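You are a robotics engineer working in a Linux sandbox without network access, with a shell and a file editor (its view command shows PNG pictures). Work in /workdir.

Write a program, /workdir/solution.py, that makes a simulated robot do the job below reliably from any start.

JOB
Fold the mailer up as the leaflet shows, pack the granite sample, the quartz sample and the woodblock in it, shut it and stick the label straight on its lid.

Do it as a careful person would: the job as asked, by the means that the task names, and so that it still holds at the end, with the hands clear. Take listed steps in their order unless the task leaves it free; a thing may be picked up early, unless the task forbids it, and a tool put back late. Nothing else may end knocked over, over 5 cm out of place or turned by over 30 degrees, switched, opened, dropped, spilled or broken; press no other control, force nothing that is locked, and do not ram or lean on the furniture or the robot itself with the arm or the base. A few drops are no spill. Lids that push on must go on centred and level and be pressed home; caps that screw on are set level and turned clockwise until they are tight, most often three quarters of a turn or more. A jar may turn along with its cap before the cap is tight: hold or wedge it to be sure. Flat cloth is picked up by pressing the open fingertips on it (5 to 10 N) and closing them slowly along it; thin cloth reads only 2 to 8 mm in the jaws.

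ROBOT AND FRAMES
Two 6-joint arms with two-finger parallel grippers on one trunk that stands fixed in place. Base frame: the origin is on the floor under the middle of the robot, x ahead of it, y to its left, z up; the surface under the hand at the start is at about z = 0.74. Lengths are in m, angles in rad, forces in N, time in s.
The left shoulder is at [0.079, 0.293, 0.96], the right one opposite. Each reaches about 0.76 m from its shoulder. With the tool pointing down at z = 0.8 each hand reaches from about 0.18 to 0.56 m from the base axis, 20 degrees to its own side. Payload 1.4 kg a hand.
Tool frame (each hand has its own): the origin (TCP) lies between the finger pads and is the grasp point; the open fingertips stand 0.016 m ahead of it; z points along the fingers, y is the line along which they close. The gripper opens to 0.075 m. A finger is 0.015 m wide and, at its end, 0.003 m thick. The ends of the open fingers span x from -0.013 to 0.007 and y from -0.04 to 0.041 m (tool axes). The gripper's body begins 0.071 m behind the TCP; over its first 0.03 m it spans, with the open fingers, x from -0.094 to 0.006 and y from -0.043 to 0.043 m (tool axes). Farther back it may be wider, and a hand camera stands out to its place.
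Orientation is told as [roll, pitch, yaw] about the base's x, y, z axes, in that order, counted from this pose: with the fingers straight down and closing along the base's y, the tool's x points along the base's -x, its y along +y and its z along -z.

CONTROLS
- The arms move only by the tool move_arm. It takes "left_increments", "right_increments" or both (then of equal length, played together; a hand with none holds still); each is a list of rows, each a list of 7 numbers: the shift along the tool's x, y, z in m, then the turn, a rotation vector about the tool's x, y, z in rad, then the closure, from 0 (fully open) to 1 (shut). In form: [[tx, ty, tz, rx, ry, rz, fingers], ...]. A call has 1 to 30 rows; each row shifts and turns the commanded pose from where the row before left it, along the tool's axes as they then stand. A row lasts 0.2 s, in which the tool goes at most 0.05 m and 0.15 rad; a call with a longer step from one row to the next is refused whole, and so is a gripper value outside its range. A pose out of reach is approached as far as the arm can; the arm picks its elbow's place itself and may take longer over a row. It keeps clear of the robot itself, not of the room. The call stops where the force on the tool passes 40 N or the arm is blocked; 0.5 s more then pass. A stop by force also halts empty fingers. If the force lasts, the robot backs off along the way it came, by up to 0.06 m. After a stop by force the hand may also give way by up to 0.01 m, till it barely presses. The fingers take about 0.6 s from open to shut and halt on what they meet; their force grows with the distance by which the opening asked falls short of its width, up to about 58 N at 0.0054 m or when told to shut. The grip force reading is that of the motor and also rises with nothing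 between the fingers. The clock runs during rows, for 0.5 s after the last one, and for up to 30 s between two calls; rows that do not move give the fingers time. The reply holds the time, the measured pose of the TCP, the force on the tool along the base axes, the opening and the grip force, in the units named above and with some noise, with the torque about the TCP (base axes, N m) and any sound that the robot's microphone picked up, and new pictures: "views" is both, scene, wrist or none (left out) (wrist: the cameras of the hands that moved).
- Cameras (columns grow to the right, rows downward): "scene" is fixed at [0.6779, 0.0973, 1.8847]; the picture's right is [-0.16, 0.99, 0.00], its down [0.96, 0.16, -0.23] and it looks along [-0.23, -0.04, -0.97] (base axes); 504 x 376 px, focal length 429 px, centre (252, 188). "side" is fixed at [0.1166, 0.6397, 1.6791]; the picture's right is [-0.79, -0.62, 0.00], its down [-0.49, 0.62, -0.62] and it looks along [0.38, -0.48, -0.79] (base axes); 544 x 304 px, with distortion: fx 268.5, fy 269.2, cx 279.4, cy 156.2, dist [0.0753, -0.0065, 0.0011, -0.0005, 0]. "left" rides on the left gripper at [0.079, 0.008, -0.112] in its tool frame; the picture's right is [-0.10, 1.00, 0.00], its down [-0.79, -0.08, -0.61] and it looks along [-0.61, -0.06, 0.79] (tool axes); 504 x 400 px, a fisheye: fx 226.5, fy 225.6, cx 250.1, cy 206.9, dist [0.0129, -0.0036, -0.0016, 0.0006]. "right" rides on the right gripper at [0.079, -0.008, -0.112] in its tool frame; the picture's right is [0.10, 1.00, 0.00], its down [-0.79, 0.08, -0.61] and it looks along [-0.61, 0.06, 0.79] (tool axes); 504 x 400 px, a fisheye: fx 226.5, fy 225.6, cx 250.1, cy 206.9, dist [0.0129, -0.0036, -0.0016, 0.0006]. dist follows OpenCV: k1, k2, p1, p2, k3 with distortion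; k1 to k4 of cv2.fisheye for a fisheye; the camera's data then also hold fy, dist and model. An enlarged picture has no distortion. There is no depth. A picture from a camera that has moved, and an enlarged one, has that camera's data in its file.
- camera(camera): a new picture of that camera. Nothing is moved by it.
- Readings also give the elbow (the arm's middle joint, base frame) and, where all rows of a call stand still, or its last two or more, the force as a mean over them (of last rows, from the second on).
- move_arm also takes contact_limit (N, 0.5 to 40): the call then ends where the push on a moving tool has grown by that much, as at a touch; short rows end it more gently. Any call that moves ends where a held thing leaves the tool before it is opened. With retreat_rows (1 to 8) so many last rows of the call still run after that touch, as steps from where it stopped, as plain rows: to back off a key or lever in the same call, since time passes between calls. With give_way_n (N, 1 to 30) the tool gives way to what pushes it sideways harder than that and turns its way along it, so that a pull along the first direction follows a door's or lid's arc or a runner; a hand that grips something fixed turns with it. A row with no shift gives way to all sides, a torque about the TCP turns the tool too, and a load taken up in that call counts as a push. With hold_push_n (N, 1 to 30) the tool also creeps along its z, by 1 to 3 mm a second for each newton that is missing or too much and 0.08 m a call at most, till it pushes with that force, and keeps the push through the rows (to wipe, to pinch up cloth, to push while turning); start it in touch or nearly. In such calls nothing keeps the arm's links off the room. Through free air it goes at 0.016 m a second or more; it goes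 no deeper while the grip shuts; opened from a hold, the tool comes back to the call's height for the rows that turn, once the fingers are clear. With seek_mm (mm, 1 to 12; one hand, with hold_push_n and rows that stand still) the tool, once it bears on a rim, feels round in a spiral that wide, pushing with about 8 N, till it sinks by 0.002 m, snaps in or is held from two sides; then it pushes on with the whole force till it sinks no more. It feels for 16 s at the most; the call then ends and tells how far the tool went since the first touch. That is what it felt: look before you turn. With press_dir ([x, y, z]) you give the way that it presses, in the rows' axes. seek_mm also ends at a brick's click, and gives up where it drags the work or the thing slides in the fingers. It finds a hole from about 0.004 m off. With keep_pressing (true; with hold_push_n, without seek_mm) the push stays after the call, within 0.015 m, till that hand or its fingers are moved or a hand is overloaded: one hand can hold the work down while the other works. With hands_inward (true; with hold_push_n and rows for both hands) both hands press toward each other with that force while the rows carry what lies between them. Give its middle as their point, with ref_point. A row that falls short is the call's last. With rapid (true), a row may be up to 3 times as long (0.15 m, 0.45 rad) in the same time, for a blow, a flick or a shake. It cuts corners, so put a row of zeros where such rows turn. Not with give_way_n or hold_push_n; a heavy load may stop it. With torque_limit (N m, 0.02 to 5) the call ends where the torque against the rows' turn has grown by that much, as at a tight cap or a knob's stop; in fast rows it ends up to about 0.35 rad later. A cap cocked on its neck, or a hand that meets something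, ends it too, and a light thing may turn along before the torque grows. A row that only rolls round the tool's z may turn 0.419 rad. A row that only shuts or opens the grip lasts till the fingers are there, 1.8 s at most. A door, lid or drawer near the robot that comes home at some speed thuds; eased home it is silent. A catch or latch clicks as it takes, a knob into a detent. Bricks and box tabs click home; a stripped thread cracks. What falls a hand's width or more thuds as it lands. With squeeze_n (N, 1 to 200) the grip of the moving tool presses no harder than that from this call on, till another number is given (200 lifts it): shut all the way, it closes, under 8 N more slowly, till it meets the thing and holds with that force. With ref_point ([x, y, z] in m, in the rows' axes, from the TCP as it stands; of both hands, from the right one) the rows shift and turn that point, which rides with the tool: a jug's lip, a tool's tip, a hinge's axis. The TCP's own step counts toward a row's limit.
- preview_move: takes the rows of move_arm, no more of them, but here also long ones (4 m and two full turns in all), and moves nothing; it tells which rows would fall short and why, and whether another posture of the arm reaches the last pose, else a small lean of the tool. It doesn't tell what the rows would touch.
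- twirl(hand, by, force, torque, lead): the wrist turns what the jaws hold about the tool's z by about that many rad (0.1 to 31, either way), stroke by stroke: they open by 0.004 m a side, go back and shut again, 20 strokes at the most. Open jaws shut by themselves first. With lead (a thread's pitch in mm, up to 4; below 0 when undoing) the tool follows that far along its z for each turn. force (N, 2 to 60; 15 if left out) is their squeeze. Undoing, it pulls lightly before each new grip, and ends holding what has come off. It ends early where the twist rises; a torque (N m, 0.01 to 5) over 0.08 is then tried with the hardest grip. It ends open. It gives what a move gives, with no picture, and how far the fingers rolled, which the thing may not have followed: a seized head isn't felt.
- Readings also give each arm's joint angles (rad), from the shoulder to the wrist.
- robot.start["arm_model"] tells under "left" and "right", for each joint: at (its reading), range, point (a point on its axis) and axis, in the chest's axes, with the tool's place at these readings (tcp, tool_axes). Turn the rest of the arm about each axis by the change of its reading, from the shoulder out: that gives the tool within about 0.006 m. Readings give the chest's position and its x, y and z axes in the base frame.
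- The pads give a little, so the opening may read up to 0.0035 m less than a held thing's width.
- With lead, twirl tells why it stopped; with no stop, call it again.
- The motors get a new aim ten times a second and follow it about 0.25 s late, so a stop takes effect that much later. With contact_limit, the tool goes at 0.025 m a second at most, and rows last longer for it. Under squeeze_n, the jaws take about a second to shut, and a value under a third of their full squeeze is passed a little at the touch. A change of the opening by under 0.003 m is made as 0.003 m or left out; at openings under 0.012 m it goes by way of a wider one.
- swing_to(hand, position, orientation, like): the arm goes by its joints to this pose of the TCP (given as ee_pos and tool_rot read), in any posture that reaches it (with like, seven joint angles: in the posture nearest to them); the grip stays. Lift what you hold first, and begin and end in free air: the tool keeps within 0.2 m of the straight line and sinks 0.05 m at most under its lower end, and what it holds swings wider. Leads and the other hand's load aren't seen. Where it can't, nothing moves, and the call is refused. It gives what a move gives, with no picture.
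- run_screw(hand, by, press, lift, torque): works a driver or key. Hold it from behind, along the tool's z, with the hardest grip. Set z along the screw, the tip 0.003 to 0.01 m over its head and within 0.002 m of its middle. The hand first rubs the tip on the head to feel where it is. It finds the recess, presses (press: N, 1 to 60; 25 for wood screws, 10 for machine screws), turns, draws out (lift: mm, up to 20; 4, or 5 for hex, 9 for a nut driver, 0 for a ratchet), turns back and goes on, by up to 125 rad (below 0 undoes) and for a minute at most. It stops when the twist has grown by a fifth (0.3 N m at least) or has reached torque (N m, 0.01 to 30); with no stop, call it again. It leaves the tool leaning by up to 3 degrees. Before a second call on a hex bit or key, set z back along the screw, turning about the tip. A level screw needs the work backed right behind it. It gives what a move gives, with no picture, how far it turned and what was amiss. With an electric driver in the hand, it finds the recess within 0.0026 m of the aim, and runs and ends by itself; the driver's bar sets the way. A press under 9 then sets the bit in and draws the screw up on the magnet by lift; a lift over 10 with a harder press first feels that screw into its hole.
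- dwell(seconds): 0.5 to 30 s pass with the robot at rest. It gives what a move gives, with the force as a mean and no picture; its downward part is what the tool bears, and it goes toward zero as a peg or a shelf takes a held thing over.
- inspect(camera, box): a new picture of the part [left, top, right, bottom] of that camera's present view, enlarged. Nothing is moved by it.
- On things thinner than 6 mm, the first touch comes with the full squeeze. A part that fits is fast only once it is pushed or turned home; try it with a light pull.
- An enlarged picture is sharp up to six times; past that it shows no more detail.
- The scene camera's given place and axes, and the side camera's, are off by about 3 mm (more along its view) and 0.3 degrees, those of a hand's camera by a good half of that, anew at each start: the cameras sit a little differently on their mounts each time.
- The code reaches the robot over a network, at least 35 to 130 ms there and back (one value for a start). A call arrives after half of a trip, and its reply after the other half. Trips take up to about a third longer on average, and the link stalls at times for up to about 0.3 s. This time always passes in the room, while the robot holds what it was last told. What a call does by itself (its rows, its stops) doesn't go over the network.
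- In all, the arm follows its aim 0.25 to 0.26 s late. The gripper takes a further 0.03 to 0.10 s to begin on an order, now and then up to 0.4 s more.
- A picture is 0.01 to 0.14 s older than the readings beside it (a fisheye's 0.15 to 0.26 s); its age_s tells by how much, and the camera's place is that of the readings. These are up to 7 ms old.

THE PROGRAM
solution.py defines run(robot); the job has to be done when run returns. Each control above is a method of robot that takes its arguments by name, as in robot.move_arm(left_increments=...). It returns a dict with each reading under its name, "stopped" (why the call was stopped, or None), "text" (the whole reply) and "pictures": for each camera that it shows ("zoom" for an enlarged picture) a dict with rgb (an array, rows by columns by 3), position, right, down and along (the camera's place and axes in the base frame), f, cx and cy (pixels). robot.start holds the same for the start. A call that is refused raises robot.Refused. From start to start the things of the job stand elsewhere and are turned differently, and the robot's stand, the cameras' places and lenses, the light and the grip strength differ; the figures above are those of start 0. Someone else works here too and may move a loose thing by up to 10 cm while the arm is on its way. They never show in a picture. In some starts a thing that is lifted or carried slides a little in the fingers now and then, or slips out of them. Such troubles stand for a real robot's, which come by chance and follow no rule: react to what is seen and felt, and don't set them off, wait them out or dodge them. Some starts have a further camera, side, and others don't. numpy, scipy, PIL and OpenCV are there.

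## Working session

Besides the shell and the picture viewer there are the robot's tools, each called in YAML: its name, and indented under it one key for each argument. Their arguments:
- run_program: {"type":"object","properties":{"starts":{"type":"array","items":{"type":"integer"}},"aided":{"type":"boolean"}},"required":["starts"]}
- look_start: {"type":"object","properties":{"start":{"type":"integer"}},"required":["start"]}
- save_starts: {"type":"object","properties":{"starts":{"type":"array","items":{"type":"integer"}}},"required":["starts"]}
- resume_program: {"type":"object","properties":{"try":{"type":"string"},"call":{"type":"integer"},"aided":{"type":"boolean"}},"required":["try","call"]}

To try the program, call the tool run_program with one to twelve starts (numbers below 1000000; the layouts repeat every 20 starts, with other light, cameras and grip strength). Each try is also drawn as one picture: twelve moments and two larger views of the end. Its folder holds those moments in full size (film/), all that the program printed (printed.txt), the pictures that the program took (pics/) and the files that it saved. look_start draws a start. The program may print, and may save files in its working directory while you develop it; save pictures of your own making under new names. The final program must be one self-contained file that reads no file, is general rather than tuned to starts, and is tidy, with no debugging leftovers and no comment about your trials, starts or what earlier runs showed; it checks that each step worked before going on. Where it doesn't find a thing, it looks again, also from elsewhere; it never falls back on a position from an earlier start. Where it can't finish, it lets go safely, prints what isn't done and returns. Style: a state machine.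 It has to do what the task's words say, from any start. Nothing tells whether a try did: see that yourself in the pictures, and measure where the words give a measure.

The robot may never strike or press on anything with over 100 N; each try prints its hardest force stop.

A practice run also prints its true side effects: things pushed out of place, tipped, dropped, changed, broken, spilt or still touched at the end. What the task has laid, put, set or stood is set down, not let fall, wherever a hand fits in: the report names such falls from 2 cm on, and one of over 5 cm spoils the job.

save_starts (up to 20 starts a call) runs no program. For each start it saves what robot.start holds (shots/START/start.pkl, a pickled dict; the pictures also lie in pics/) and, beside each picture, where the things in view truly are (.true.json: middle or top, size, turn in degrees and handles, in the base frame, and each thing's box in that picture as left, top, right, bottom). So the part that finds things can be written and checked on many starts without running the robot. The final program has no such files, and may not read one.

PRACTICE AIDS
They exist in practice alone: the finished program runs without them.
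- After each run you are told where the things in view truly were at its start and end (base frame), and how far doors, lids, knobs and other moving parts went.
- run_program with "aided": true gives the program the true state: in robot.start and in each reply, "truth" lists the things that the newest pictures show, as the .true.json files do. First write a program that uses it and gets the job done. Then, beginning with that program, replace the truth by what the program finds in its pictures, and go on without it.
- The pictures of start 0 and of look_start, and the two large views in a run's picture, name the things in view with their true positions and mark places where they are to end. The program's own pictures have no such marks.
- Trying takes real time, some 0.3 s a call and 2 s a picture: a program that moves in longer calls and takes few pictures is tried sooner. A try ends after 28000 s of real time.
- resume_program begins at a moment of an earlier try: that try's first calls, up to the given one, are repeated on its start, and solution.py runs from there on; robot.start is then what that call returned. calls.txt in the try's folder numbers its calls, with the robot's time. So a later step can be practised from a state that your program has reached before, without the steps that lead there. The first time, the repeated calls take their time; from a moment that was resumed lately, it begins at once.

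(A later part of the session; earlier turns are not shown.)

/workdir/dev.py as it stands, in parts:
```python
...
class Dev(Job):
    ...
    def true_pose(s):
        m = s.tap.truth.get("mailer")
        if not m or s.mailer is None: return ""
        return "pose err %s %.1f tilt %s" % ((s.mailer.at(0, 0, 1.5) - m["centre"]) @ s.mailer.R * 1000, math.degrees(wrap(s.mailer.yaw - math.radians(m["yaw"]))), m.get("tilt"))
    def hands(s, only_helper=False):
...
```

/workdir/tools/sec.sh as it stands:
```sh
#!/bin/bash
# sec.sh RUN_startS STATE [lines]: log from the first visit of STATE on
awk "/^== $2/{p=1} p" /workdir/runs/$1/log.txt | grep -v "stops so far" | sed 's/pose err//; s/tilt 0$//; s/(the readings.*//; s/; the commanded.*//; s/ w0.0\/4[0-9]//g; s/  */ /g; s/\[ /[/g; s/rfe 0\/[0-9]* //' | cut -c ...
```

```bash
cd /workdir; for s in 60 66 76 65; do echo "#### $s"; tools/sec.sh 061_start$s nudge_front 40 230; done
```

```text
#### 60
== nudge_front #193 t363
 look #195 left n=312 fron 98/78 [0.3 2.6 -1.8] -0.1 
hold r [-50 8 4] d[2 -1 1] F[0 1 -16]
nudged #198 t371 l [60 -70 45] d[-1 1 3] F[-1 3 -4] r [-50 8 4] d[1 0 1] F[0 0 -13] | fron=92 lfe=88 lo=43 lt=12 rfe=88 rbe=84 ro=42 rt=12 ri=1 | [0.3 2.6 -0.8] -0.1 
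 look #201 left n=292 fron 86/84 [-1.7 1.9 -1. ] -0.5 
== back_wall #202 t386
 look #204 right n=255 rbe 84/84 [-0.1 5.4 -0.8] -0.3 
hold l [45 -15 4] d[-4 0 2] F[0 0 -22]
gripped 2 #208 t397 r [104 105 41] d[1 3 -1] F[0 0 0] w2.2/20 l [45 -15 4] d[-3 -1 2] F[1 1 -23] | fron=84 lfe=83 rfe=80 rbe=82 ro=42 rt=12 ri=1 | [-0.1 5.4 -0.8] -0.3 
cranked #210 t399 r [108 78 58] d[-2 5 -2] F[0 -6 2] w2.6/20 l [45 -15 4] d[-1 2 4] F[1 5 -24] | fron=84 back=25 lfe=83 rfe=80 rbe=78 ro=42 rt=12 ri=1 | [-0.1 5.4 -0.8] -0.3 
cranked #212 t401 r [108 51 60] d[-2 0 1] F[1 -7 -2] w2.6/20 l [45 -15 4] d[-1 2 4] F[2 5 -24] | fron=84 back=53 lfe=83 rfe=80 rbe=77 ro=42 rt=12 ri=1 | [-0.1 5.4 -0.8] -0.3 
cranked #214 t403 r [105 31 53] d[-4 2 5] F[0 -3 -7] w2.6/19 l [45 -15 4] d[-1 2 4] F[2 6 -26] | fron=84 back=68 lfe=83 rfe=80 rbe=83 ro=42 rt=12 ri=1 | [-0.1 5.4 -0.8] -0.3 
cranked #216 t405 r [101 17 41] d[-2 -4 2] F[-1 -3 -10] w2.6/20 l [45 -15 4] d[-1 2 4] F[2 6 -25] | fron=84 back=89 lid=-5 lfe=83 rfe=80 rbe=86 ro=42 rt=12 ri=1 | [-0.1 5.4 -0.8] -0.3 
pressed #219 t408 r [101 17 41] d[-1 -3 1] F[-1 3 -14] w2.6/19 l [45 -15 4] d[-2 -2 1] F[3 3 -26] | fron=84 back=90 lid=-6 lfe=83 rfe=80 rbe=87 ro=42 rt=12 ri=1 | [-0.1 5.4 -0.8] -0.3 
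held #221 t412 r [101 17 41] d[-1 -5 0] F[0 4 -12] w2.6/20 | fron=84 back=90 lid=-1 lfe=83 rfe=80 rbe=86 ro=41 rt=12 ri=1 | [-0.1 4.4 -0.8] -0.3 
== first_side #224 t413
 look #226 left n=140 back 91/91 lo 41/? ro 44/40 [-2.4 4.8 -1.3] -0.0 
stood #228 t420 l [97 -12 116] d[-2 -2 0] F[-1 2 0] w69.8/0 r [-104 16 42] d[2 -4 0] F[0 2 -11] w2.6/19 | lo=87 lt=16 li=4 rfe=80 rbe=87 ro=40 rt=12 ri=1 | [-2.4 4.8 -1.3] -0.0 
rolled #231 t428 l [98 -12 22] d[-4 -1 1] F[2 0 2] w23.0/1 r [-104 16 42] d[2 -5 0] F[0 3 -12] w2.6/20 | lfe=89 lbe=90 lo=89 lt=65 li=101 rfe=80 rbe=87 ro=40 rt=12 ri=1 | [-2.4 4.8 -2.3] -1.0 
pinched #233 t432 l [99 -12 11] d[-1 -1 -4] F[0 0 -14] w9.3/7 r [-104 16 42] d[1 -4 0] F[1 2 -12] w2.6/19 | lfe=90 lbe=90 lo=90 lt=67 li=113 rfe=80 rbe=87 ro=40 rt=12 ri=1 | [-3.4 4.8 -1.3] -1.0 
seated #237 t439 l [96 -12 69] d[-13 0 3] F[1 2 -18] w0.0/39 r [-104 16 42] d[2 -4 -1] F[0 1 -11] w2.6/20 | lfe=106 lbe=89 lo=60 lt=41 li=76 rfe=80 rbe=88 ro=40 rt=12 ri=1 | [-2.4 5.8 -1.3] -1.0 
pinched #240 t447 l [99 -12 11] d[5 -5 0] F[-1 2 -19] w7.7/1 r [-104 16 42] d[3 -4 -1] F[0 2 -12] w2.6/19 | lfe=83 lbe=89 lo=-0 lt=62 li=121 rfe=80 rbe=88 ro=39 rt=12 ri=1 | [-2.4 4.8 -1.3] -1.0 
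seated #244 t454 l [100 -12 69] d[33 -74 -50] F[0 0 0] r [-104 16 42] d[2 -4 -1] F[1 2 -12] w2.6/20 | lfe=78 lo=13 lt=34 li=68 rfe=80 rbe=88 ro=39 rt=12 ri=1 | [-2.4 5.8 -1.3] -1.0 
pinched #247 t461 l [99 -12 11] d[5 -12 -4] F[-1 1 -17] w7.7/2 r [-104 16 42] d[2 -4 -1] F[0 1 -11] w2.6/20 | lfe=81 lbe=89 lo=0 lt=34 li=68 rfe=80 rbe=88 ro=39 rt=12 ri=1 | [-2.4 4.8 -1.3] -1.0 
seated #251 t468 l [99 -13 69] d[33 -73 -51] F[0 0 0] r [-104 16 42] d[2 -4 -1] F[0 2 -12] w2.6/20 | lfe=78 lo=13 lt=34 li=67 rfe=80 rbe=88 ro=39 rt=12 ri=1 | [-2.4 4.8 -1.3] -1.0 
TROUBLE the left side's tabs do not click home
failed #253 t473 l [98 -12 22] d[1 -2 -3] F[1 -1 0] w21.8/0 r [-104 16 42] d[3 -4 -1] F[0 1 -12] w2.6/20 | lfe=83 lbe=89 lo=13 lt=34 li=67 rfe=80 rbe=88 ro=39 rt=12 ri=1 | [-2.4 4.8 -1.3] -1.0 
 look #259 None n=357 lo -0/12 lt 90/29 li 0/57 [-0.4 4.5 -1.2] -0.6 
== back_wall #259 t482
 look #261 right n=126 fron 86/83 rbe 84/84 ro 44/36 [-1.2 3.7 -1.5] -0.9 
hold l [45 -15 4] d[-2 -1 3] F[2 1 -23]
gripped 2 #265 t506 r [108 61 60] d[3 -3 -4] F[0 0 0] w2.6/20 l [45 -15 4] d[-1 -2 3] F[2 1 -23] | fron=83 back=44 lfe=83 rfe=80 rbe=78 ro=36 rt=12 ri=1 | [-1.2 3.7 -1.5] -0.9 
cranked #267 t508 r [108 51 60] d[1 -14 -7] F[0 -3 0] w2.6/20 l [45 -15 4] d[1 1 5] F[3 4 -26] | fron=83 back=61 lfe=83 rfe=80 rbe=78 ro=36 rt=12 ri=1 | [-1.2 3.7 -1.5] -0.9 
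cranked #269 t510 r [105 31 53] d[0 -2 -1] F[1 -3 -3] w2.6/19 l [45 -15 4] d[-1 -1 3] F[4 4 -26] | fron=83 back=70 lfe=83 rfe=80 rbe=83 ro=36 rt=12 ri=1 | [-1.2 3.7 -1.5] -0.9 
cranked #271 t512 r [101 17 41] d[-1 6 6] F[-1 -1 -5] w2.6/19 l [45 -15 4] d[0 -1 4] F[3 3 -26] | fron=83 back=77 lfe=83 rfe=80 rbe=88 ro=36 rt=12 ri=1 | [-1.2 3.7 -1.5] -0.9 
cranked #273 t513 r [101 17 41] d[-2 5 5] F[0 -3 -4] w2.6/20 l [45 -15 4] d[0 0 4] F[3 4 -26] | fron=83 back=78 lfe=83 rfe=80 rbe=89 ro=36 rt=12 ri=1 | [-1.2 3.7 -1.5] -0.9 
cranked #275 t514 r [101 17 41] d[-1 0 1] F[-1 -3 -4] w2.6/19 l [45 -15 4] d[1 0 4] F[3 4 -26] | fron=83 back=83 lfe=83 rfe=80 rbe=88 ro=36 rt=12 ri=1 | [-1.2 3.7 -1.5] -0.9 
pressed #278 t518 r [101 17 41] d[0 -2 -3] F[0 0 -11] w2.6/20 l [45 -15 4] d[0 -2 3] F[2 1 -25] | fron=83 back=88 lfe=83 rfe=80 rbe=87 ro=36 rt=12 ri=1 | [-1.2 3.7 -1.5] -0.9 
held #280 t521 r [101 17 41] d[1 -2 -3] F[-2 1 -12] w2.6/20 | fron=83 back=88 lfe=83 rfe=80 rbe=87 ro=36 rt=12 ri=1 | [-1.2 3.7 -1.5] -0.9 
== first_side #283 t522
#### 66
== nudge_front #294 t527
 look #296 left n=237 fron 93/80 lo 43/40 [-3.6 1.6 0.4] -0.7 
hold r [-50 8 4] d[2 0 4] F[1 0 -15]
nudged #299 t535 l [60 -70 45] d[-2 2 4] F[0 3 -2] r [-50 8 4] d[1 0 3] F[1 1 -16] | fron=92 lfe=88 lo=40 lt=10 rfe=88 rbe=84 ro=36 rt=26 | [-3.6 0.6 0.4] -0.7 
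 look #302 left n=219 fron 86/86 lo 43/40 ro 39/36 [-4. 2.7 -1.4] -0.6 
== back_wall #303 t549
 look #305 right n=229 rbe 84/84 ro 39/36 [0.8 4.3 -0.2] 0.4 
hold l [45 -15 4] d[0 -3 0] F[0 1 -23]
gripped 2 #309 t560 r [104 105 41] d[0 4 0] F[0 0 0] w2.8/6 l [45 -15 4] d[-1 -3 0] F[0 0 -21] | fron=86 lfe=81 rfe=83 rbe=83 ro=36 rt=26 | [0.8 4.3 0.8] 0.4 
gripped 7 #311 t562 r [104 105 41] d[0 4 0] F[0 -1 -1] w2.8/6 l [45 -15 4] d[-1 -3 0] F[0 0 -21] | fron=86 lfe=81 rfe=83 rbe=83 ro=36 rt=26 | [0.8 4.3 0.8] 0.4 
gripped 12 #313 t564 r [104 105 41] d[0 4 0] F[0 0 0] w2.5/11 l [45 -15 4] d[-1 -3 0] F[0 0 -21] | fron=86 lfe=81 rfe=83 rbe=83 ro=36 rt=26 | [0.8 4.3 0.8] 0.4 
cranked #315 t567 r [108 78 58] d[1 4 -1] F[0 -6 2] w2.5/11 l [45 -15 4] d[0 -2 1] F[0 5 -19] | fron=86 back=28 lfe=81 rfe=83 rbe=79 ro=36 rt=26 | [0.8 4.3 0.8] 0.4 
cranked #317 t569 r [108 51 60] d[1 0 0] F[0 -6 -3] w2.8/11 l [45 -15 4] d[1 0 2] F[0 3 -22] | fron=86 back=55 lfe=81 rfe=83 rbe=79 ro=36 rt=26 | [0.8 4.3 0.8] 0.4 
cranked #319 t571 r [105 31 53] d[1 -7 -3] F[0 -4 -3] w2.8/11 l [45 -15 4] d[1 -1 2] F[0 5 -22] | fron=86 back=79 lfe=81 rfe=83 rbe=82 ro=36 rt=26 | [0.8 4.3 0.8] 0.4 
cranked #321 t572 r [101 17 41] d[0 -2 1] F[-1 -1 -8] w2.5/11 l [45 -15 4] d[0 -1 1] F[0 3 -22] | fron=86 back=90 lid=-2 lfe=81 rfe=83 rbe=88 ro=36 rt=26 | [0.8 4.3 0.8] 0.4 
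pressed #324 t576 r [101 17 41] d[1 -1 1] F[-1 3 -15] w1.8/56 l [45 -15 4] d[0 -4 0] F[1 2 -23] | fron=86 back=91 lid=-6 lfe=81 rfe=83 rbe=88 ro=36 rt=26 | [0.8 4.3 0.8] 0.4 
held #326 t578 r [101 17 41] d[1 -1 1] F[-1 2 -14] w1.8/56 | fron=86 back=91 lid=-1 rfe=83 rbe=88 ro=36 rt=26 | [0.8 3.3 0.8] 0.4 
== first_side #329 t580
 look #331 left n=197 back 94/91 lo 39/? rbe 84/88 ro 39/36 [-1.7 5.1 0.5] 0.5 
stood #333 t586 l [97 -12 116] d[-1 -1 1] F[-1 1 0] w69.5/0 r [-104 15 42] d[-1 -1 0] F[1 3 -13] w1.8/56 | lo=85 lt=18 li=5 lw=-2 rfe=83 rbe=88 ro=36 rt=26 | [-1.7 5.1 0.5] -0.5 
rolled #336 t593 l [98 -12 22] d[-4 0 -1] F[0 0 2] w21.4/4 r [-104 15 42] d[-1 -1 1] F[2 3 -15] w2.1/56 | lfe=90 lbe=90 lo=90 lt=37 li=128 rfe=83 rbe=89 ro=36 rt=26 | [-1.6 6.1 -1.5] -0.5 tilt 1
pinched #338 t596 l [99 -12 11] d[-1 -2 -2] F[1 -2 -9] w9.2/5 r [-104 15 42] d[1 -1 1] F[1 3 -15] w1.8/56 | lfe=90 lbe=90 lo=90 lt=59 li=120 rfe=83 rbe=89 ro=36 rt=26 | [-1.6 6.1 0.5] -1.5 
seated #342 t603 l [97 -14 69] d[-9 1 3] F[1 1 -17] w0.0/39 r [-104 15 42] d[1 -1 0] F[0 2 -12] w1.8/56 | lfe=93 lbe=88 lo=47 lt=34 li=87 rfe=83 rbe=89 ro=36 rt=26 | [-1.6 6.1 0.5] -1.5 
pinched #345 t611 l [99 -12 11] d[4 -10 -3] F[0 1 -14] w8.7/0 r [-104 15 42] d[1 -1 0] F[0 2 -11] w1.8/56 | lfe=82 lbe=84 lo=-0 lt=50 li=132 rfe=83 rbe=89 ro=36 rt=26 | [-1.6 6.1 0.5] -1.5 
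seated #349 t617 l [99 -12 69] d[25 -57 -38] F[1 -1 -1] r [-104 15 42] d[1 0 0] F[0 2 -12] w1.8/56 | lfe=3 lo=3 lt=30 li=77 rfe=83 rbe=89 ro=36 rt=26 | [-1.6 6.1 0.5] -1.5 
pinched #352 t625 l [99 -12 11] d[9 -19 -6] F[-1 1 -15] w7.6/0 r [-104 15 42] d[1 0 0] F[0 1 -11] w2.1/56 | lfe=31 lbe=84 lo=0 lt=30 li=77 rfe=83 rbe=89 ro=36 rt=26 | [-1.6 6.1 0.5] -1.5 
seated #356 t632 l [103 -12 69] d[25 -62 -39] F[0 0 -1] r [-104 15 42] d[1 0 0] F[0 2 -13] w1.8/56 | lfe=-7 lo=2 lt=30 li=77 rfe=83 rbe=89 ro=36 rt=26 | [-1.6 6.1 0.5] -1.5 
TROUBLE the left side's tabs do not click home
failed #358 t637 l [98 -12 22] d[1 -2 1] F[1 -1 0] w22.1/0 r [-104 15 42] d[1 0 0] F[0 2 -12] w1.8/56 | lfe=22 lbe=84 lo=2 lt=30 li=77 rfe=83 rbe=89 ro=36 rt=26 | [-1.6 6.1 0.5] -1.5 
 look #364 None n=455 fron 86/69 lfe 82/22 lo 23/10 lt 74/25 li 0/69 [-0.3 0.2 0.7] 0.2 
== back_wall #364 t646
 look #366 right n=59 fron 86/69 rbe 84/85 ro 39/34 [4.3 -3.9 1.4] 2.3 
hold l [45 -15 4] d[-3 -4 -1] F[1 2 -21]
gripped 2 #370 t672 r [108 63 60] d[0 0 -4] F[0 0 0] w2.8/6 l [45 -15 4] d[-2 -4 -1] F[0 1 -21] | fron=69 back=44 lfe=22 rfe=83 rbe=76 ro=34 rt=26 | [4.3 -3.9 1.4] 2.3 
gripped 7 #372 t674 r [108 63 60] d[0 0 -4] F[0 0 0] w3.0/6 l [45 -15 4] d[-2 -4 -1] F[0 1 -21] | fron=69 back=44 lfe=22 rfe=83 rbe=76 ro=34 rt=26 | [4.3 -3.9 1.4] 2.3 
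gripped 12 #374 t676 r [108 63 60] d[1 1 -4] F[0 0 0] w2.8/11 l [45 -15 4] d[-2 -4 -1] F[0 1 -21] | fron=69 back=44 lfe=22 rfe=83 rbe=76 ro=34 rt=26 | [4.3 -3.9 1.4] 2.3 
cranked #376 t678 r [108 51 60] d[-1 -13 -9] F[0 -4 -1] w2.8/10 l [45 -15 4] d[0 -2 1] F[-1 4 -21] | fron=69 back=68 lbe=84 rfe=83 rbe=76 ro=34 rt=26 | [4.3 -3.9 1.4] 2.3 
cranked #378 t680 r [105 31 53] d[-1 -2 -6] F[0 -4 -1] w2.8/11 l [45 -15 4] d[0 -2 1] F[0 2 -21] | fron=69 back=78 lbe=84 rfe=83 rbe=80 ro=34 rt=26 | [4.3 -3.9 1.4] 2.3 
cranked #380 t681 r [101 17 41] d[-1 7 2] F[0 -3 -2] w2.5/10 l [45 -15 4] d[-1 -1 1] F[-1 1 -21] | fron=69 back=84 lbe=84 rfe=83 rbe=86 ro=34 rt=26 | [4.3 -3.9 1.4] 2.3 
cranked #382 t682 r [101 17 41] d[-3 5 0] F[1 -3 -3] w2.5/10 l [45 -15 4] d[-1 -2 0] F[1 2 -22] | fron=69 back=86 lbe=84 rfe=83 rbe=86 ro=34 rt=26 | [4.3 -3.9 1.4] 2.3 
#### 76
== nudge_front #279 t490
 look #283 left n=203 fron 91/80 lo 43/40 [-3.4 -1.7 0.8] -0.8 
hold r [-50 8 4] d[-1 2 4] F[0 -1 -16]
nudged #286 t499 l [60 -70 45] d[-1 2 2] F[-1 3 -3] r [-50 8 4] d[0 0 4] F[0 0 -14] | fron=92 lfe=88 lo=40 lt=14 rfe=88 rbe=84 ro=37 rt=25 ri=3 | [-3.4 -1.7 0.8] -0.8 
 look #289 left n=215 fron 86/86 lo 43/39 ro 40/37 [-4.8 -1.3 -0.7] -0.9 
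== back_wall #290 t514
 look #292 right n=235 rbe 85/84 ro 40/37 [0.5 -1.7 -1.5] 0.3 
hold l [45 -15 4] d[0 -2 1] F[1 0 -25]
gripped 2 #296 t525 r [104 105 41] d[-1 3 1] F[0 1 0] w2.5/22 l [45 -15 4] d[0 -3 1] F[1 0 -23] | fron=86 lfe=83 rfe=81 rbe=82 ro=37 rt=25 ri=3 | [0.5 -1.7 -0.5] -0.7 
cranked #298 t528 r [108 78 58] d[1 7 -6] F[0 -6 5] w2.6/24 l [45 -15 4] d[1 0 3] F[1 5 -26] | fron=86 back=20 lfe=83 rfe=81 rbe=78 ro=37 rt=25 ri=3 | [0.5 -1.7 -1.5] 0.3 
cranked #300 t530 r [108 51 60] d[0 2 -2] F[0 -7 -2] w2.5/23 l [45 -15 4] d[1 1 2] F[1 5 -22] | fron=86 back=50 lfe=83 rfe=81 rbe=79 ro=37 rt=25 ri=3 | [0.5 -1.7 -0.5] 0.3 
cranked #302 t532 r [105 31 53] d[0 1 -3] F[0 -7 -3] w2.5/23 l [45 -15 4] d[1 0 3] F[0 5 -22] | fron=86 back=71 lfe=83 rfe=81 rbe=83 ro=37 rt=25 ri=3 | [0.5 -1.7 -0.5] 0.3 
cranked #304 t534 r [101 17 41] d[0 2 -1] F[0 -5 -7] w2.5/23 l [45 -15 4] d[0 1 2] F[2 4 -24] | fron=86 back=85 lfe=83 rfe=81 rbe=88 ro=37 rt=25 ri=3 | [0.5 -1.7 -0.5] 0.3 
pressed #307 t536 r [101 17 41] d[-1 2 -1] F[-1 -1 -11] w2.4/23 l [45 -15 4] d[0 -3 1] F[1 0 -23] | fron=86 back=85 lfe=83 rfe=81 rbe=88 ro=37 rt=25 ri=3 | [0.5 -1.7 -0.5] 0.3 
held #309 t540 r [101 17 41] d[-1 2 -1] F[-1 -1 -11] w2.4/23 | fron=86 back=85 lfe=83 rfe=81 rbe=88 ro=37 rt=25 ri=3 | [0.5 -1.7 -0.5] 0.3 
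== first_side #312 t541
 look #314 left n=172 back 88/85 lo 39/? ro 40/37 [-1.9 2.7 -0.8] 0.3 
stood #316 t547 l [93 -12 116] d[-2 0 1] F[-1 0 -1] w70.0/0 r [-103 13 42] d[1 2 -1] F[0 -1 -11] w2.4/22 | lo=85 lt=21 li=4 rfe=80 rbe=88 ro=37 rt=25 ri=3 | [-1.9 2.7 -0.8] 0.3 
 TEXT #318 stopped in row 16 (left hand): the held thing left the tool
rolled #321 t557 l [98 -12 22] d[-3 0 -2] F[0 0 1] w21.4/1 r [-103 13 42] d[1 1 -2] F[0 -1 -9] w2.5/23 | lfe=89 lbe=89 lo=89 lt=84 li=83 rfe=80 rbe=88 ro=36 rt=24 ri=3 | [-0.9 2.6 -2.8] 0.3 tilt 1
pinched #323 t560 l [99 -12 11] d[-2 1 8] F[-1 3 -23] w8.6/33 r [-103 13 42] d[1 1 -1] F[-1 -3 -9] w2.4/23 | lfe=90 lbe=90 lo=90 lt=72 li=108 rfe=79 rbe=87 ro=36 rt=24 ri=3 | [-1.9 2.7 -0.8] 0.3 
seated #328 t568 l [94 -12 69] d[0 -1 3] F[-1 2 -19] r [-103 13 42] d[1 1 -1] F[-1 -3 -8] w2.4/23 | lfe=90 lbe=90 lo=90 lt=70 li=109 rfe=79 rbe=87 ro=36 rt=24 ri=3 | [-1.9 2.7 -0.8] 0.3 
pinched #331 t576 l [99 -12 11] d[-1 -2 7] F[0 4 -23] w8.6/27 r [-103 13 42] d[1 0 -2] F[-1 -2 -9] w2.4/22 | lfe=90 lbe=90 lo=90 lt=71 li=109 rfe=79 rbe=87 ro=35 rt=24 ri=3 | [-1.7 3.7 -0.8] 0.3 
seated #335 t582 l [94 -11 69] d[-2 -2 1] F[0 0 -15] r [-103 13 42] d[1 0 -2] F[-1 -2 -9] w2.5/22 | lfe=90 lbe=92 lo=54 lt=51 li=67 rfe=79 rbe=87 ro=34 rt=24 ri=3 | [-1.9 2.7 -0.8] 0.3 
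pinched #338 t590 l [99 -12 11] d[2 -6 -1] F[0 1 -17] w8.6/0 r [-103 13 42] d[0 0 -2] F[-1 -3 -9] w2.5/22 | lfe=84 lbe=86 lo=0 lt=80 li=103 rfe=78 rbe=86 ro=33 rt=24 ri=3 | [-1.9 2.7 -0.8] 0.3 
seated #342 t597 l [98 -12 69] d[31 -64 -38] F[0 1 0] r [-103 13 42] d[0 -1 -1] F[0 -1 -11] w2.5/23 | lfe=84 lo=13 lt=80 li=103 rfe=78 rbe=86 ro=32 rt=24 ri=3 | [-1.9 2.7 -0.8] 1.3 
TROUBLE the left side's tabs do not click home
failed #344 t602 l [98 -12 22] d[2 -2 -3] F[0 0 -1] w21.6/0 r [-103 13 42] d[0 -1 -2] F[0 -1 -11] w2.5/22 | lfe=87 lbe=86 lo=14 lt=80 li=103 rfe=78 rbe=86 ro=32 rt=24 ri=3 | [-1.9 2.7 -0.8] 1.3 
 look #351 None n=596 fron 86/80 lfe 82/88 li 0/102 [0.8 -1.8 -0.3] 0.1 
== back_wall #351 t613
 look #353 right n=89 fron 86/80 lfe 82/88 rfe 82/74 rbe 85/85 ro 40/30 [1.2 -7.3 -0.4] 1.0 
hold l [45 -15 4] d[0 -3 1] F[1 1 -24]
gripped 2 #357 t643 r [108 70 60] d[2 -1 -4] F[0 0 0] w2.8/6 l [45 -15 4] d[0 -3 1] F[2 1 -24] | fron=80 back=40 lfe=88 rfe=74 rbe=78 ro=30 rt=24 ri=3 | [0.2 -7.2 -0.4] 1.0 
gripped 7 #359 t645 r [108 70 60] d[1 -2 -5] F[0 0 0] w2.8/6 l [45 -15 4] d[0 -2 1] F[1 1 -24] | fron=80 back=40 lfe=88 rfe=74 rbe=78 ro=30 rt=24 ri=3 | [0.2 -7.2 -0.4] 1.0 
gripped 12 #361 t647 r [108 70 60] d[1 -2 -5] F[0 0 0] w2.8/11 l [45 -15 4] d[0 -3 1] F[2 1 -24] | fron=80 back=40 lfe=88 rfe=74 rbe=78 ro=30 rt=24 ri=3 | [0.2 -7.2 -0.4] 1.0 
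cranked #363 t649 r [108 51 60] d[1 -12 -10] F[1 -6 0] w2.8/11 l [45 -15 4] d[1 1 2] F[2 5 -24] | fron=80 back=67 lfe=88 rfe=74 rbe=77 ro=30 rt=24 ri=3 | [0.2 -7.2 -0.4] 1.0 
cranked #365 t651 r [105 31 53] d[1 1 -7] F[1 -6 -1] w2.8/10 l [45 -15 4] d[1 0 2] F[1 2 -24] | fron=80 back=76 lfe=88 rfe=74 rbe=82 ro=30 rt=24 ri=3 | [0.2 -7.2 -0.4] 1.0 
cranked #367 t653 r [101 17 41] d[2 9 0] F[-1 -6 0] w2.8/11 l [45 -15 4] d[1 -1 2] F[2 1 -23] | fron=80 back=82 lfe=83 rfe=74 rbe=87 ro=30 rt=24 ri=3 | [-0.8 -7. -0.4] 1.0 
cranked #369 t654 r [101 17 41] d[0 8 -1] F[2 -6 -2] w2.8/11 l [45 -15 4] d[1 0 2] F[2 2 -24] | fron=80 back=83 lfe=83 rfe=74 rbe=86 ro=30 rt=24 ri=3 | [-0.8 -7. -0.4] 1.0 
pressed #372 t657 r [101 17 41] d[1 6 -3] F[0 -3 -9] w2.2/56 l [45 -15 4] d[0 -3 1] F[1 1 -23] | fron=80 back=85 lfe=83 rfe=74 rbe=86 ro=30 rt=24 ri=3 | [-0.8 -7. -0.4] 1.0 
#### 65
== nudge_front #206 t388
 look #208 left n=306 fron 92/79 [-0.5 1.4 -0.7] -0.1 
hold r [-50 8 4] d[2 0 4] F[-1 0 -15] w0.0/39
nudged #211 t396 l [60 -70 45] d[-1 1 5] F[0 3 -3] w0.0/38 r [-50 8 4] d[1 0 3] F[0 0 -13] w0.0/39 | fron=92 lfe=88 lo=40 lt=14 rfe=88 rbe=85 ro=36 rt=26 ri=1 | [-0.5 1.4 -0.7] -0.1 
 look #214 left n=248 fron 86/85 [-3.1 0.8 -0.1] -1.2 
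== back_wall #215 t411
 look #217 right n=253 rbe 85/85 [-1.8 1.4 -0.8] -1.0 
hold l [45 -15 4] d[-1 -3 3] F[1 1 -24] w0.0/38
gripped 2 #221 t421 r [104 105 41] d[0 4 2] F[0 0 0] w2.1/19 l [45 -15 4] d[-2 -3 3] F[1 1 -23] w0.0/37 | fron=85 lfe=81 rfe=81 rbe=83 ro=36 rt=26 ri=1 | [-1.9 0.4 -0.8] -1.0 
cranked #223 t424 r [108 78 58] d[1 8 0] F[0 -7 2] w2.1/19 l [45 -15 4] d[0 -1 4] F[1 5 -23] w0.0/38 | fron=85 back=23 lfe=81 rfe=81 rbe=78 ro=36 rt=26 ri=1 | [-1.9 0.4 -0.8] -1.0 
cranked #225 t426 r [108 51 60] d[2 3 3] F[-1 -6 0] w2.1/18 l [45 -15 4] d[0 -1 4] F[2 6 -22] w0.0/37 | fron=85 back=50 lfe=81 rfe=81 rbe=78 ro=36 rt=26 ri=1 | [-1.9 0.4 -0.8] -1.0 
 TEXT #226 stopped in row 6 (right hand): the arm was blocked
TROUBLE a move was stopped on its way
failed #228 t430 r [104 40 61] d[0 -1 -1] F[0 -1 -1] w2.1/19 | fron=85 back=66 lfe=81 rfe=81 rbe=82 ro=35 rt=26 ri=1 | [-0. -4.7 -2.8] 1.0 tilt 1
 look #236 None n=97 [-0.4 4.5 -24.9] 0.1 tilt 23
== back_wall #236 t442
 look #238 right n=143 fron 86/79 back -0/24 rbe 85/83 [-4.6 -4.8 -24.6] -0.7 tilt 23
hold l [45 -15 4] d[0 -2 2] F[2 1 -24] w0.0/39
gripped 2 #242 t459 r [107 88 53] d[2 -1 -4] F[0 0 0] w2.8/6 l [45 -15 4] d[1 -3 2] F[1 1 -24] | fron=79 back=23 lfe=81 rfe=81 rbe=80 ro=35 rt=26 ri=1 | [-5.6 -0.8 -0.6] -0.7 
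gripped 7 #244 t461 r [107 88 53] d[2 -2 -4] F[0 0 0] w2.8/5 l [45 -15 4] d[1 -3 2] F[1 1 -24] | fron=79 back=23 lfe=81 rfe=81 rbe=80 ro=35 rt=26 ri=1 | [-5.6 -0.8 -0.6] -0.7 
gripped 12 #246 t463 r [107 88 53] d[2 -2 -4] F[0 0 0] w2.8/10 l [45 -15 4] d[1 -3 2] F[1 1 -24] w0.0/39 | fron=79 back=23 lfe=81 rfe=81 rbe=80 ro=35 rt=26 ri=1 | [-5.6 -0.8 -0.6] -0.7 
cranked #248 t465 r [108 78 58] d[2 -10 -3] F[-1 -5 0] w2.8/10 l [45 -15 4] d[2 -1 4] F[2 5 -24] w0.0/39 | fron=79 back=40 lfe=81 rfe=81 rbe=79 ro=35 rt=26 ri=1 | [-5.6 -0.8 -0.6] -0.7 
cranked #250 t468 r [108 51 60] d[2 0 -4] F[0 -6 1] w2.8/10 l [45 -15 4] d[2 -1 4] F[1 5 -24] w0.0/39 | fron=79 back=57 lfe=81 rfe=81 rbe=79 ro=35 rt=26 ri=1 | [-5.6 -0.8 -0.6] -0.7 
cranked #252 t469 r [105 31 53] d[2 4 -1] F[1 -6 0] w2.8/10 l [45 -15 4] d[2 0 4] F[2 2 -25] w0.0/39 | fron=79 back=72 lfe=81 rfe=81 rbe=84 ro=35 rt=26 ri=1 | [-5.6 -0.8 -0.6] -0.7 
cranked #254 t471 r [101 17 41] d[4 3 -1] F[-1 -4 -2] w2.8/9 l [45 -15 4] d[2 -1 4] F[1 3 -25] | fron=79 back=88 lfe=81 rfe=81 rbe=89 ro=35 rt=26 ri=1 | [-5.6 -0.8 -0.6] -0.7 
pressed #257 t475 r [101 17 41] d[3 1 -2] F[0 -1 -10] w2.1/51 l [45 -15 4] d[2 -4 2] F[2 2 -24] | fron=79 back=91 lid=-2 lfe=81 rfe=81 rbe=89 ro=35 rt=26 ri=1 | [-5.6 -0.8 -0.6] -0.7 
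held #259 t478 r [101 17 41] d[3 1 -2] F[-1 0 -10] w2.1/51 | fron=79 back=91 lid=-1 lfe=81 rfe=81 rbe=89 ro=35 rt=26 ri=1 | [-5.6 -0.8 -0.6] -0.7 
== first_side #262 t479
 look #264 left n=161 fron 86/79 back 90/91 lo 38/? rbe 85/89 [-4.1 0.6 -0.9] 0.1 
stood #266 t485 l [95 -12 116] d[-3 -1 0] F[-1 2 0] w69.6/0 r [-100 14 42] d[-2 1 -2] F[0 0 -10] w2.1/51 | lo=85 lt=20 li=4 rfe=81 rbe=89 ro=35 rt=26 ri=1 | [-4.1 0.6 -0.9] 0.1 
 TEXT #268 stopped in row 16 (left hand): the held thing left the tool
rolled #271 t496 l [98 -12 22] d[-4 1 -3] F[2 -1 0] w20.6/0 r [-100 14 42] d[-2 1 -2] F[0 0 -12] w2.1/51 | lfe=89 lbe=90 lo=89 lt=60 li=107 rfe=80 rbe=89 ro=35 rt=26 ri=1 | [-3.1 1.6 -1.9] -0.9 
pinched #273 t499 l [99 -12 11] d[-2 -1 -3] F[2 -1 -10] w9.1/6 r [-100 14 42] d[-2 1 -2] F[0 -1 -10] w2.1/51 | lfe=90 lbe=90 lo=90 lt=61 li=118 rfe=80 rbe=89 ro=35 rt=26 ri=1 | [-3.1 1.6 -0.9] -0.9 
seated #278 t507 l [94 -13 69] d[-13 -1 3] F[2 2 -18] w0.0/35 r [-100 14 42] d[-2 1 -3] F[0 -3 -8] w2.1/50 | lfe=100 lbe=88 lo=59 lt=36 li=80 rfe=79 rbe=89 ro=35 rt=26 ri=1 | [-3.1 1.6 -0.9] 0.1 
pinched #281 t515 l [99 -12 11] d[4 -5 -1] F[0 1 -18] w8.0/0 r [-100 14 42] d[-2 0 -3] F[-1 -3 -7] w2.1/51 | lfe=81 lbe=84 lo=-0 lt=61 li=122 rfe=78 rbe=88 ro=34 rt=26 ri=1 | [-3.1 1.6 -0.9] 0.1 
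seated #285 t521 l [100 -13 69] d[36 -73 -49] F[0 0 0] w0.0/37 r [-100 14 42] d[-2 -1 -3] F[0 -1 -10] w2.1/51 | lfe=82 lo=12 lt=59 li=124 rfe=78 rbe=88 ro=33 rt=26 ri=1 | [-2.1 0.6 -0.9] 0.1 
pinched #288 t529 l [99 -12 11] d[7 -14 -5] F[0 2 -17] w9.5/1 r [-100 14 42] d[-2 -1 -3] F[0 -2 -8] w2.1/51 | lfe=79 lbe=84 lo=0 lt=34 li=72 rfe=78 rbe=88 ro=33 rt=26 ri=1 | [-2.1 0.6 -0.9] 0.1 
seated #292 t536 l [101 -12 69] d[26 -55 -42] F[0 -1 -2] w0.0/39 r [-100 14 42] d[-2 -1 -3] F[0 -1 -9] w2.1/51 | lfe=-12 lo=13 lt=33 li=70 rfe=78 rbe=88 ro=32 rt=26 ri=1 | [-2.1 0.6 -0.9] 1.1 
TROUBLE the left side's tabs do not click home
failed #294 t541 l [98 -12 22] d[1 -2 -3] F[1 -1 0] w22.4/0 r [-100 14 42] d[-2 -1 -3] F[0 -1 -10] w2.1/50 | lfe=-8 lbe=84 lo=13 lt=33 li=70 rfe=78 rbe=88 ro=32 rt=26 ri=1 | [-2.1 0.6 -0.9] 1.1 
```

```bash
cd /workdir; for d in runs/060_* runs/061_start6{1,2,4,8}; do echo "#### $d"; grep -E "^(rolled|pinched|seated|pressed on)|click|left the tool" $d/log.txt | sed 's/pose err//; s/tilt 0$//; s/(the readings.*//; s/; the commanded.*//; s/ w0.0\/[34][0-9]//g; s/  */ /g; s/\[ /[/g; s/ [lr] \[-[0-9][^|]*|/ |/; s/| \[.*//' | cut -c1-170 | head -14; done
```

```text
#### runs/060_start40
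rolled #250 t450 l [98 -12 22] d[-6 1 -3] F[1 -1 2] w22.8/6 | lfe=89 lbe=90 lo=89 lt=87 li=78 rfe=79 rbe=89 ro=35 rt=24 ri=1 
 TEXT #251 stopped in row 3 (left hand): the held thing left the tool
pinched #254 t456 l [99 -12 11] d[-3 2 8] F[0 3 -22] w8.7/37 | lfe=90 lbe=90 lo=90 lt=72 li=109 rfe=79 rbe=89 ro=35 rt=24 ri=1 
#### runs/060_start42
rolled #279 t493 l [98 -12 22] d[-4 0 -1] F[1 -1 2] w22.1/6 | lfe=89 lbe=90 lo=89 lt=87 li=78 rfe=82 rbe=90 ro=40 rt=23 ri=1 
 TEXT #280 stopped in row 2 (left hand): the held thing left the tool
pinched #283 t499 l [99 -12 11] d[-1 -1 -4] F[1 -1 -10] w9.2/8 | lfe=90 lbe=90 lo=90 lt=75 li=105 rfe=82 rbe=89 ro=40 rt=23 ri=1 
 TEXT #287 heard: click, click
seated #288 t506 l [94 -12 69] d[0 -1 2] F[0 1 -19] | lfe=90 lbe=90 lo=90 lt=90 li=90 rfe=82 rbe=89 ro=40 rt=23 ri=1 
 TEXT #300 stopped in row 15 (right hand): the held thing left the tool
rolled #303 t529 r [98 -12 22] d[-2 1 -3] F[0 0 1] w22.1/6 | lfe=90 lbe=90 lo=90 lt=91 li=88 rfe=89 rbe=90 ro=89 rt=84 ri=82 
 TEXT #304 stopped in row 2 (right hand): the held thing left the tool
 TEXT #306 heard: click, click
pinched #307 t535 r [99 -12 11] d[0 1 -1] F[1 0 -13] w9.2/9 | lfe=90 lbe=90 lo=90 lt=94 li=86 rfe=90 rbe=90 ro=90 rt=81 ri=99 
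seated #312 t542 r [95 -13 69] d[0 0 4] F[0 1 -19] | lfe=90 lbe=90 lo=90 lt=94 li=86 rfe=90 rbe=90 ro=90 rt=94 ri=87 
#### runs/060_start43
 TEXT #210 stopped in row 16 (left hand): the held thing left the tool
rolled #213 t380 l [98 -12 22] d[-5 0 -3] F[1 1 0] w20.7/1 | lfe=89 lbe=90 lo=89 lt=82 li=85 rfe=81 rbe=89 ro=41 rt=20 ri=1 
pinched #215 t383 l [99 -12 11] d[-5 1 6] F[1 2 -18] w9.0/19 | lfe=90 lbe=90 lo=90 lt=72 li=108 rfe=81 rbe=89 ro=41 rt=20 ri=1 
 TEXT #219 heard: click, click
seated #220 t390 l [90 -12 69] d[0 -2 -1] F[0 1 -18] | lfe=90 lbe=90 lo=90 lt=84 li=95 rfe=82 rbe=89 ro=40 rt=20 ri=1 
rolled #233 t407 r [98 -12 22] d[-4 1 1] F[1 -1 1] w22.6/6 | lfe=90 lbe=90 lo=90 lt=86 li=93 rfe=89 rbe=90 ro=89 rt=88 ri=78 
pinched #235 t410 r [99 -12 11] d[-1 1 8] F[0 2 -20] w8.6/36 | lfe=90 lbe=90 lo=90 lt=87 li=92 rfe=90 rbe=90 ro=90 rt=76 ri=104 
 TEXT #236 heard: click, click
rolled #253 t439 r [98 -12 22] d[1 1 0] F[-1 0 0] w21.8/0 | fron=89 back=89 li=92 rfe=90 rbe=90 ro=90 rt=84 ri=95 
pinched #255 t442 r [99 -12 11] d[3 -5 -2] F[0 0 -14] w9.4/10 | fron=89 back=89 li=92 rfe=90 rbe=90 ro=90 rt=85 ri=95 
seated #259 t448 r [97 -13 69] d[-1 -1 2] F[1 1 -17] | fron=89 back=89 rfe=90 rbe=90 ro=90 rt=88 ri=91 
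TROUBLE the right side's tabs do not click home
rolled #273 t471 r [98 -12 22] d[1 1 1] F[0 1 0] w21.8/0 | fron=89 back=89 li=92 rfe=90 rbe=90 ro=90 rt=90 ri=89 
pinched #275 t474 r [99 -12 11] d[3 -6 -3] F[0 1 -16] w9.4/9 | fron=89 back=89 li=92 rfe=90 rbe=90 ro=90 rt=91 ri=90 
#### runs/060_start49
 TEXT #245 stopped in row 15 (left hand): the held thing left the tool
rolled #248 t427 l [98 -12 22] d[-4 0 -2] F[2 -1 2] w21.4/1 | lfe=89 lbe=90 lo=89 lt=84 li=83 rfe=82 rbe=89 ro=39 rt=22 
 TEXT #249 heard: click, click
pinched #250 t430 l [99 -12 11] d[-1 0 2] F[1 0 -15] w9.2/10 | lfe=90 lbe=90 lo=90 lt=82 li=98 rfe=82 rbe=89 ro=39 rt=22 
seated #255 t437 l [94 -13 69] d[1 -2 1] F[-1 2 -19] | lfe=90 lbe=90 lo=90 lt=90 li=89 rfe=82 rbe=89 ro=39 rt=22 
 TEXT #267 stopped in row 15 (right hand): the held thing left the tool
rolled #270 t457 r [98 -12 22] d[-5 2 -1] F[1 1 1] w21.8/6 | lfe=90 lbe=90 lo=90 lt=92 li=88 rfe=89 rbe=90 ro=89 rt=86 ri=80 
 TEXT #271 stopped in row 3 (right hand): the held thing left the tool
pinched #274 t463 r [99 -12 11] d[-4 3 9] F[-1 2 -19] w9.2/18 | lfe=90 lbe=90 lo=90 lt=91 li=88 rfe=90 rbe=90 ro=90 rt=79 ri=101 
 TEXT #275 heard: click, click
seated #279 t470 r [92 -11 69] d[0 -4 3] F[0 2 -18] | lfe=90 lbe=90 lo=90 lt=94 li=86 rfe=90 rbe=90 ro=90 rt=92 ri=88 
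#### runs/060_start51
rolled #308 t523 l [98 -12 22] d[-4 1 -1] F[2 -1 2] w22.7/5 | lfe=89 lbe=90 lo=89 lt=88 li=77 rfe=80 rbe=89 ro=38 rt=24 ri=1 
pinched #310 t526 l [99 -12 11] d[-2 1 9] F[0 3 -23] w8.7/32 | lfe=90 lbe=90 lo=90 lt=71 li=109 rfe=80 rbe=89 ro=38 rt=24 ri=1 
 TEXT #311 heard: click, click
#### runs/061_start61
 TEXT #225 stopped in row 15 (left hand): the held thing left the tool
rolled #228 t411 l [98 -12 22] d[-1 1 -2] F[-1 0 0] w21.7/1 | lfe=89 lbe=90 lo=89 lt=78 li=88 rfe=81 rbe=87 ro=36 rt=26 
 TEXT #229 heard: click, click
pinched #230 t414 l [99 -12 11] d[3 2 10] F[-1 3 -22] w9.0/19 | lfe=90 lbe=90 lo=90 lt=80 li=100 rfe=81 rbe=88 ro=36 rt=26 
seated #235 t421 l [99 -12 69] d[0 -1 4] F[-1 2 -21] | lfe=90 lbe=90 lo=90 lt=93 li=88 rfe=81 rbe=88 ro=36 rt=26 
 TEXT #247 stopped in row 15 (right hand): the held thing left the tool
rolled #250 t442 r [98 -12 22] d[-6 2 0] F[1 0 0] w21.0/6 | lfe=90 lbe=90 lo=90 lt=94 li=87 rfe=89 rbe=90 ro=89 rt=83 ri=84 
pinched #252 t446 r [99 -12 11] d[-2 1 10] F[0 3 -20] w8.9/26 | lfe=90 lbe=90 lo=90 lt=94 li=86 rfe=90 rbe=90 ro=90 rt=73 ri=107 
 TEXT #256 heard: click, click
seated #257 t453 r [92 -13 69] d[4 -2 6] F[-2 2 -22] | lfe=90 lbe=90 lo=90 lt=94 li=86 rfe=90 rbe=90 ro=90 rt=89 ri=92 
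#### runs/061_start62
rolled #243 t443 l [98 -12 22] d[-6 2 1] F[1 -1 2] w22.7/7 | lfe=89 lbe=90 lo=89 lt=89 li=75 rfe=83 rbe=88 ro=38 rt=25 ri=1 
pinched #245 t446 l [99 -12 11] d[-3 1 10] F[0 4 -24] w8.6/47 | lfe=90 lbe=90 lo=90 lt=72 li=108 rfe=83 rbe=88 ro=38 rt=25 ri=1 
seated #249 t453 l [93 -12 69] d[0 -2 3] F[-1 3 -21] | lfe=90 lbe=90 lo=90 lt=70 li=108 rfe=83 rbe=88 ro=38 rt=25 ri=1 
pinched #252 t461 l [99 -12 11] d[-3 -2 8] F[-1 4 -23] w8.8/26 | lfe=90 lbe=90 lo=90 lt=72 li=108 rfe=83 rbe=88 ro=38 rt=25 ri=1 
 TEXT #255 heard: click, click
seated #256 t468 l [94 -12 69] d[-2 -1 1] F[0 1 -18] | lfe=90 lbe=90 lo=90 lt=94 li=86 rfe=83 rbe=88 ro=38 rt=25 ri=1 
rolled #268 t485 r [98 -12 22] d[-10 3 2] F[1 0 2] w22.9/6 | lfe=90 lbe=90 lo=90 lt=94 li=86 rfe=89 rbe=90 ro=89 rt=90 ri=74 
pinched #270 t488 r [99 -12 11] d[-6 3 11] F[0 2 -20] w8.8/24 | lfe=90 lbe=90 lo=90 lt=94 li=86 rfe=90 rbe=90 ro=90 rt=74 ri=106 
 TEXT #273 heard: click, click
seated #274 t495 r [90 -12 69] d[0 -2 2] F[0 1 -19] | lfe=90 lbe=90 lo=90 lt=94 li=86 rfe=90 rbe=90 ro=90 rt=92 ri=89 
 TEXT #413 stopped in row 4 (right hand): the held thing left the tool
pinched #455 t812 r [311 169 75] d[1 2 5] F[0 -2 0] w0.2/57 | | label [309. 198.5 81.3] yaw 1.8 tilt 1 size [0.06, 0.08, 0.0]
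#### runs/061_start64
 TEXT #243 stopped in row 15 (left hand): the held thing left the tool
rolled #246 t440 l [98 -12 22] d[-5 0 -3] F[1 -2 1] w21.2/2 | lfe=89 lbe=90 lo=89 lt=83 li=84 rfe=83 rbe=89 ro=42 rt=16 ri=1 
pinched #248 t443 l [99 -12 11] d[-4 0 8] F[0 1 -20] w8.6/49 | lfe=90 lbe=90 lo=90 lt=77 li=103 rfe=83 rbe=88 ro=42 rt=16 ri=1 
 TEXT #252 heard: click, click
seated #253 t451 l [91 -12 69] d[-2 -3 -1] F[1 0 -16] | lfe=90 lbe=90 lo=90 lt=94 li=86 rfe=83 rbe=88 ro=42 rt=16 ri=1 
rolled #266 t469 r [98 -12 22] d[-4 1 0] F[0 0 2] w22.7/6 | lfe=90 lbe=90 lo=90 lt=95 li=86 rfe=89 rbe=90 ro=89 rt=87 ri=79 
 TEXT #267 heard: click, click
pinched #268 t472 r [99 -12 11] d[-1 -1 -3] F[0 0 -12] w9.4/8 | lfe=90 lbe=90 lo=90 lt=95 li=86 rfe=90 rbe=90 ro=90 rt=83 ri=98 
seated #272 t479 r [94 -13 69] d[39 -65 -48] F[-1 1 -1] | fron=89 lfe=90 lbe=90 lo=90 lt=92 li=88 rfe=90 ro=90 rt=83 ri=96 
 TEXT #431 stopped in row 3 (right hand): the held thing left the tool
pinched #473 t820 r [458 210 74] d[1 3 8] F[0 0 -1] w0.4/60 | | label [446.3 236. 80.7] yaw 26.3 tilt 0 size [0.06, 0.08, 0.0]
#### runs/061_start68
 TEXT #263 stopped in row 15 (left hand): the held thing left the tool
rolled #266 t481 l [98 -12 22] d[-2 1 -1] F[-1 1 1] w21.6/0 | lfe=89 lbe=90 lo=89 lt=77 li=89 rfe=81 rbe=87 ro=39 rt=21 
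pinched #268 t484 l [99 -12 11] d[2 -2 8] F[-1 3 -23] w9.0/23 | lfe=90 lbe=90 lo=90 lt=74 li=106 rfe=81 rbe=87 ro=39 rt=21 
 TEXT #272 heard: click, click
seated #273 t492 l [98 -13 69] d[1 -1 2] F[-1 2 -20] | lfe=90 lbe=90 lo=90 lt=89 li=91 rfe=81 rbe=87 ro=39 rt=21 
 TEXT #285 stopped in row 16 (right hand): the held thing left the tool
rolled #288 t514 r [98 -12 22] d[-6 2 0] F[0 0 1] w21.4/7 | lfe=90 lbe=90 lo=90 lt=89 li=90 rfe=89 rbe=90 ro=89 rt=84 ri=82 
pinched #290 t517 r [99 -12 11] d[-4 1 10] F[0 3 -20] w8.7/30 | lfe=90 lbe=90 lo=90 lt=90 li=89 rfe=90 rbe=90 ro=90 rt=75 ri=105 
 TEXT #294 heard: click, click
seated #295 t525 r [92 -14 69] d[-4 -1 3] F[0 1 -19] | lfe=90 lbe=90 lo=90 lt=91 li=89 rfe=90 rbe=90 ro=90 rt=95 ri=86 
 TEXT #423 stopped in row 3 (right hand): the held thing left the tool
 TEXT #425 stopped in row 1 (right hand): the held thing left the tool
 TEXT #430 stopped in row 3 (right hand): the held thing left the tool
```

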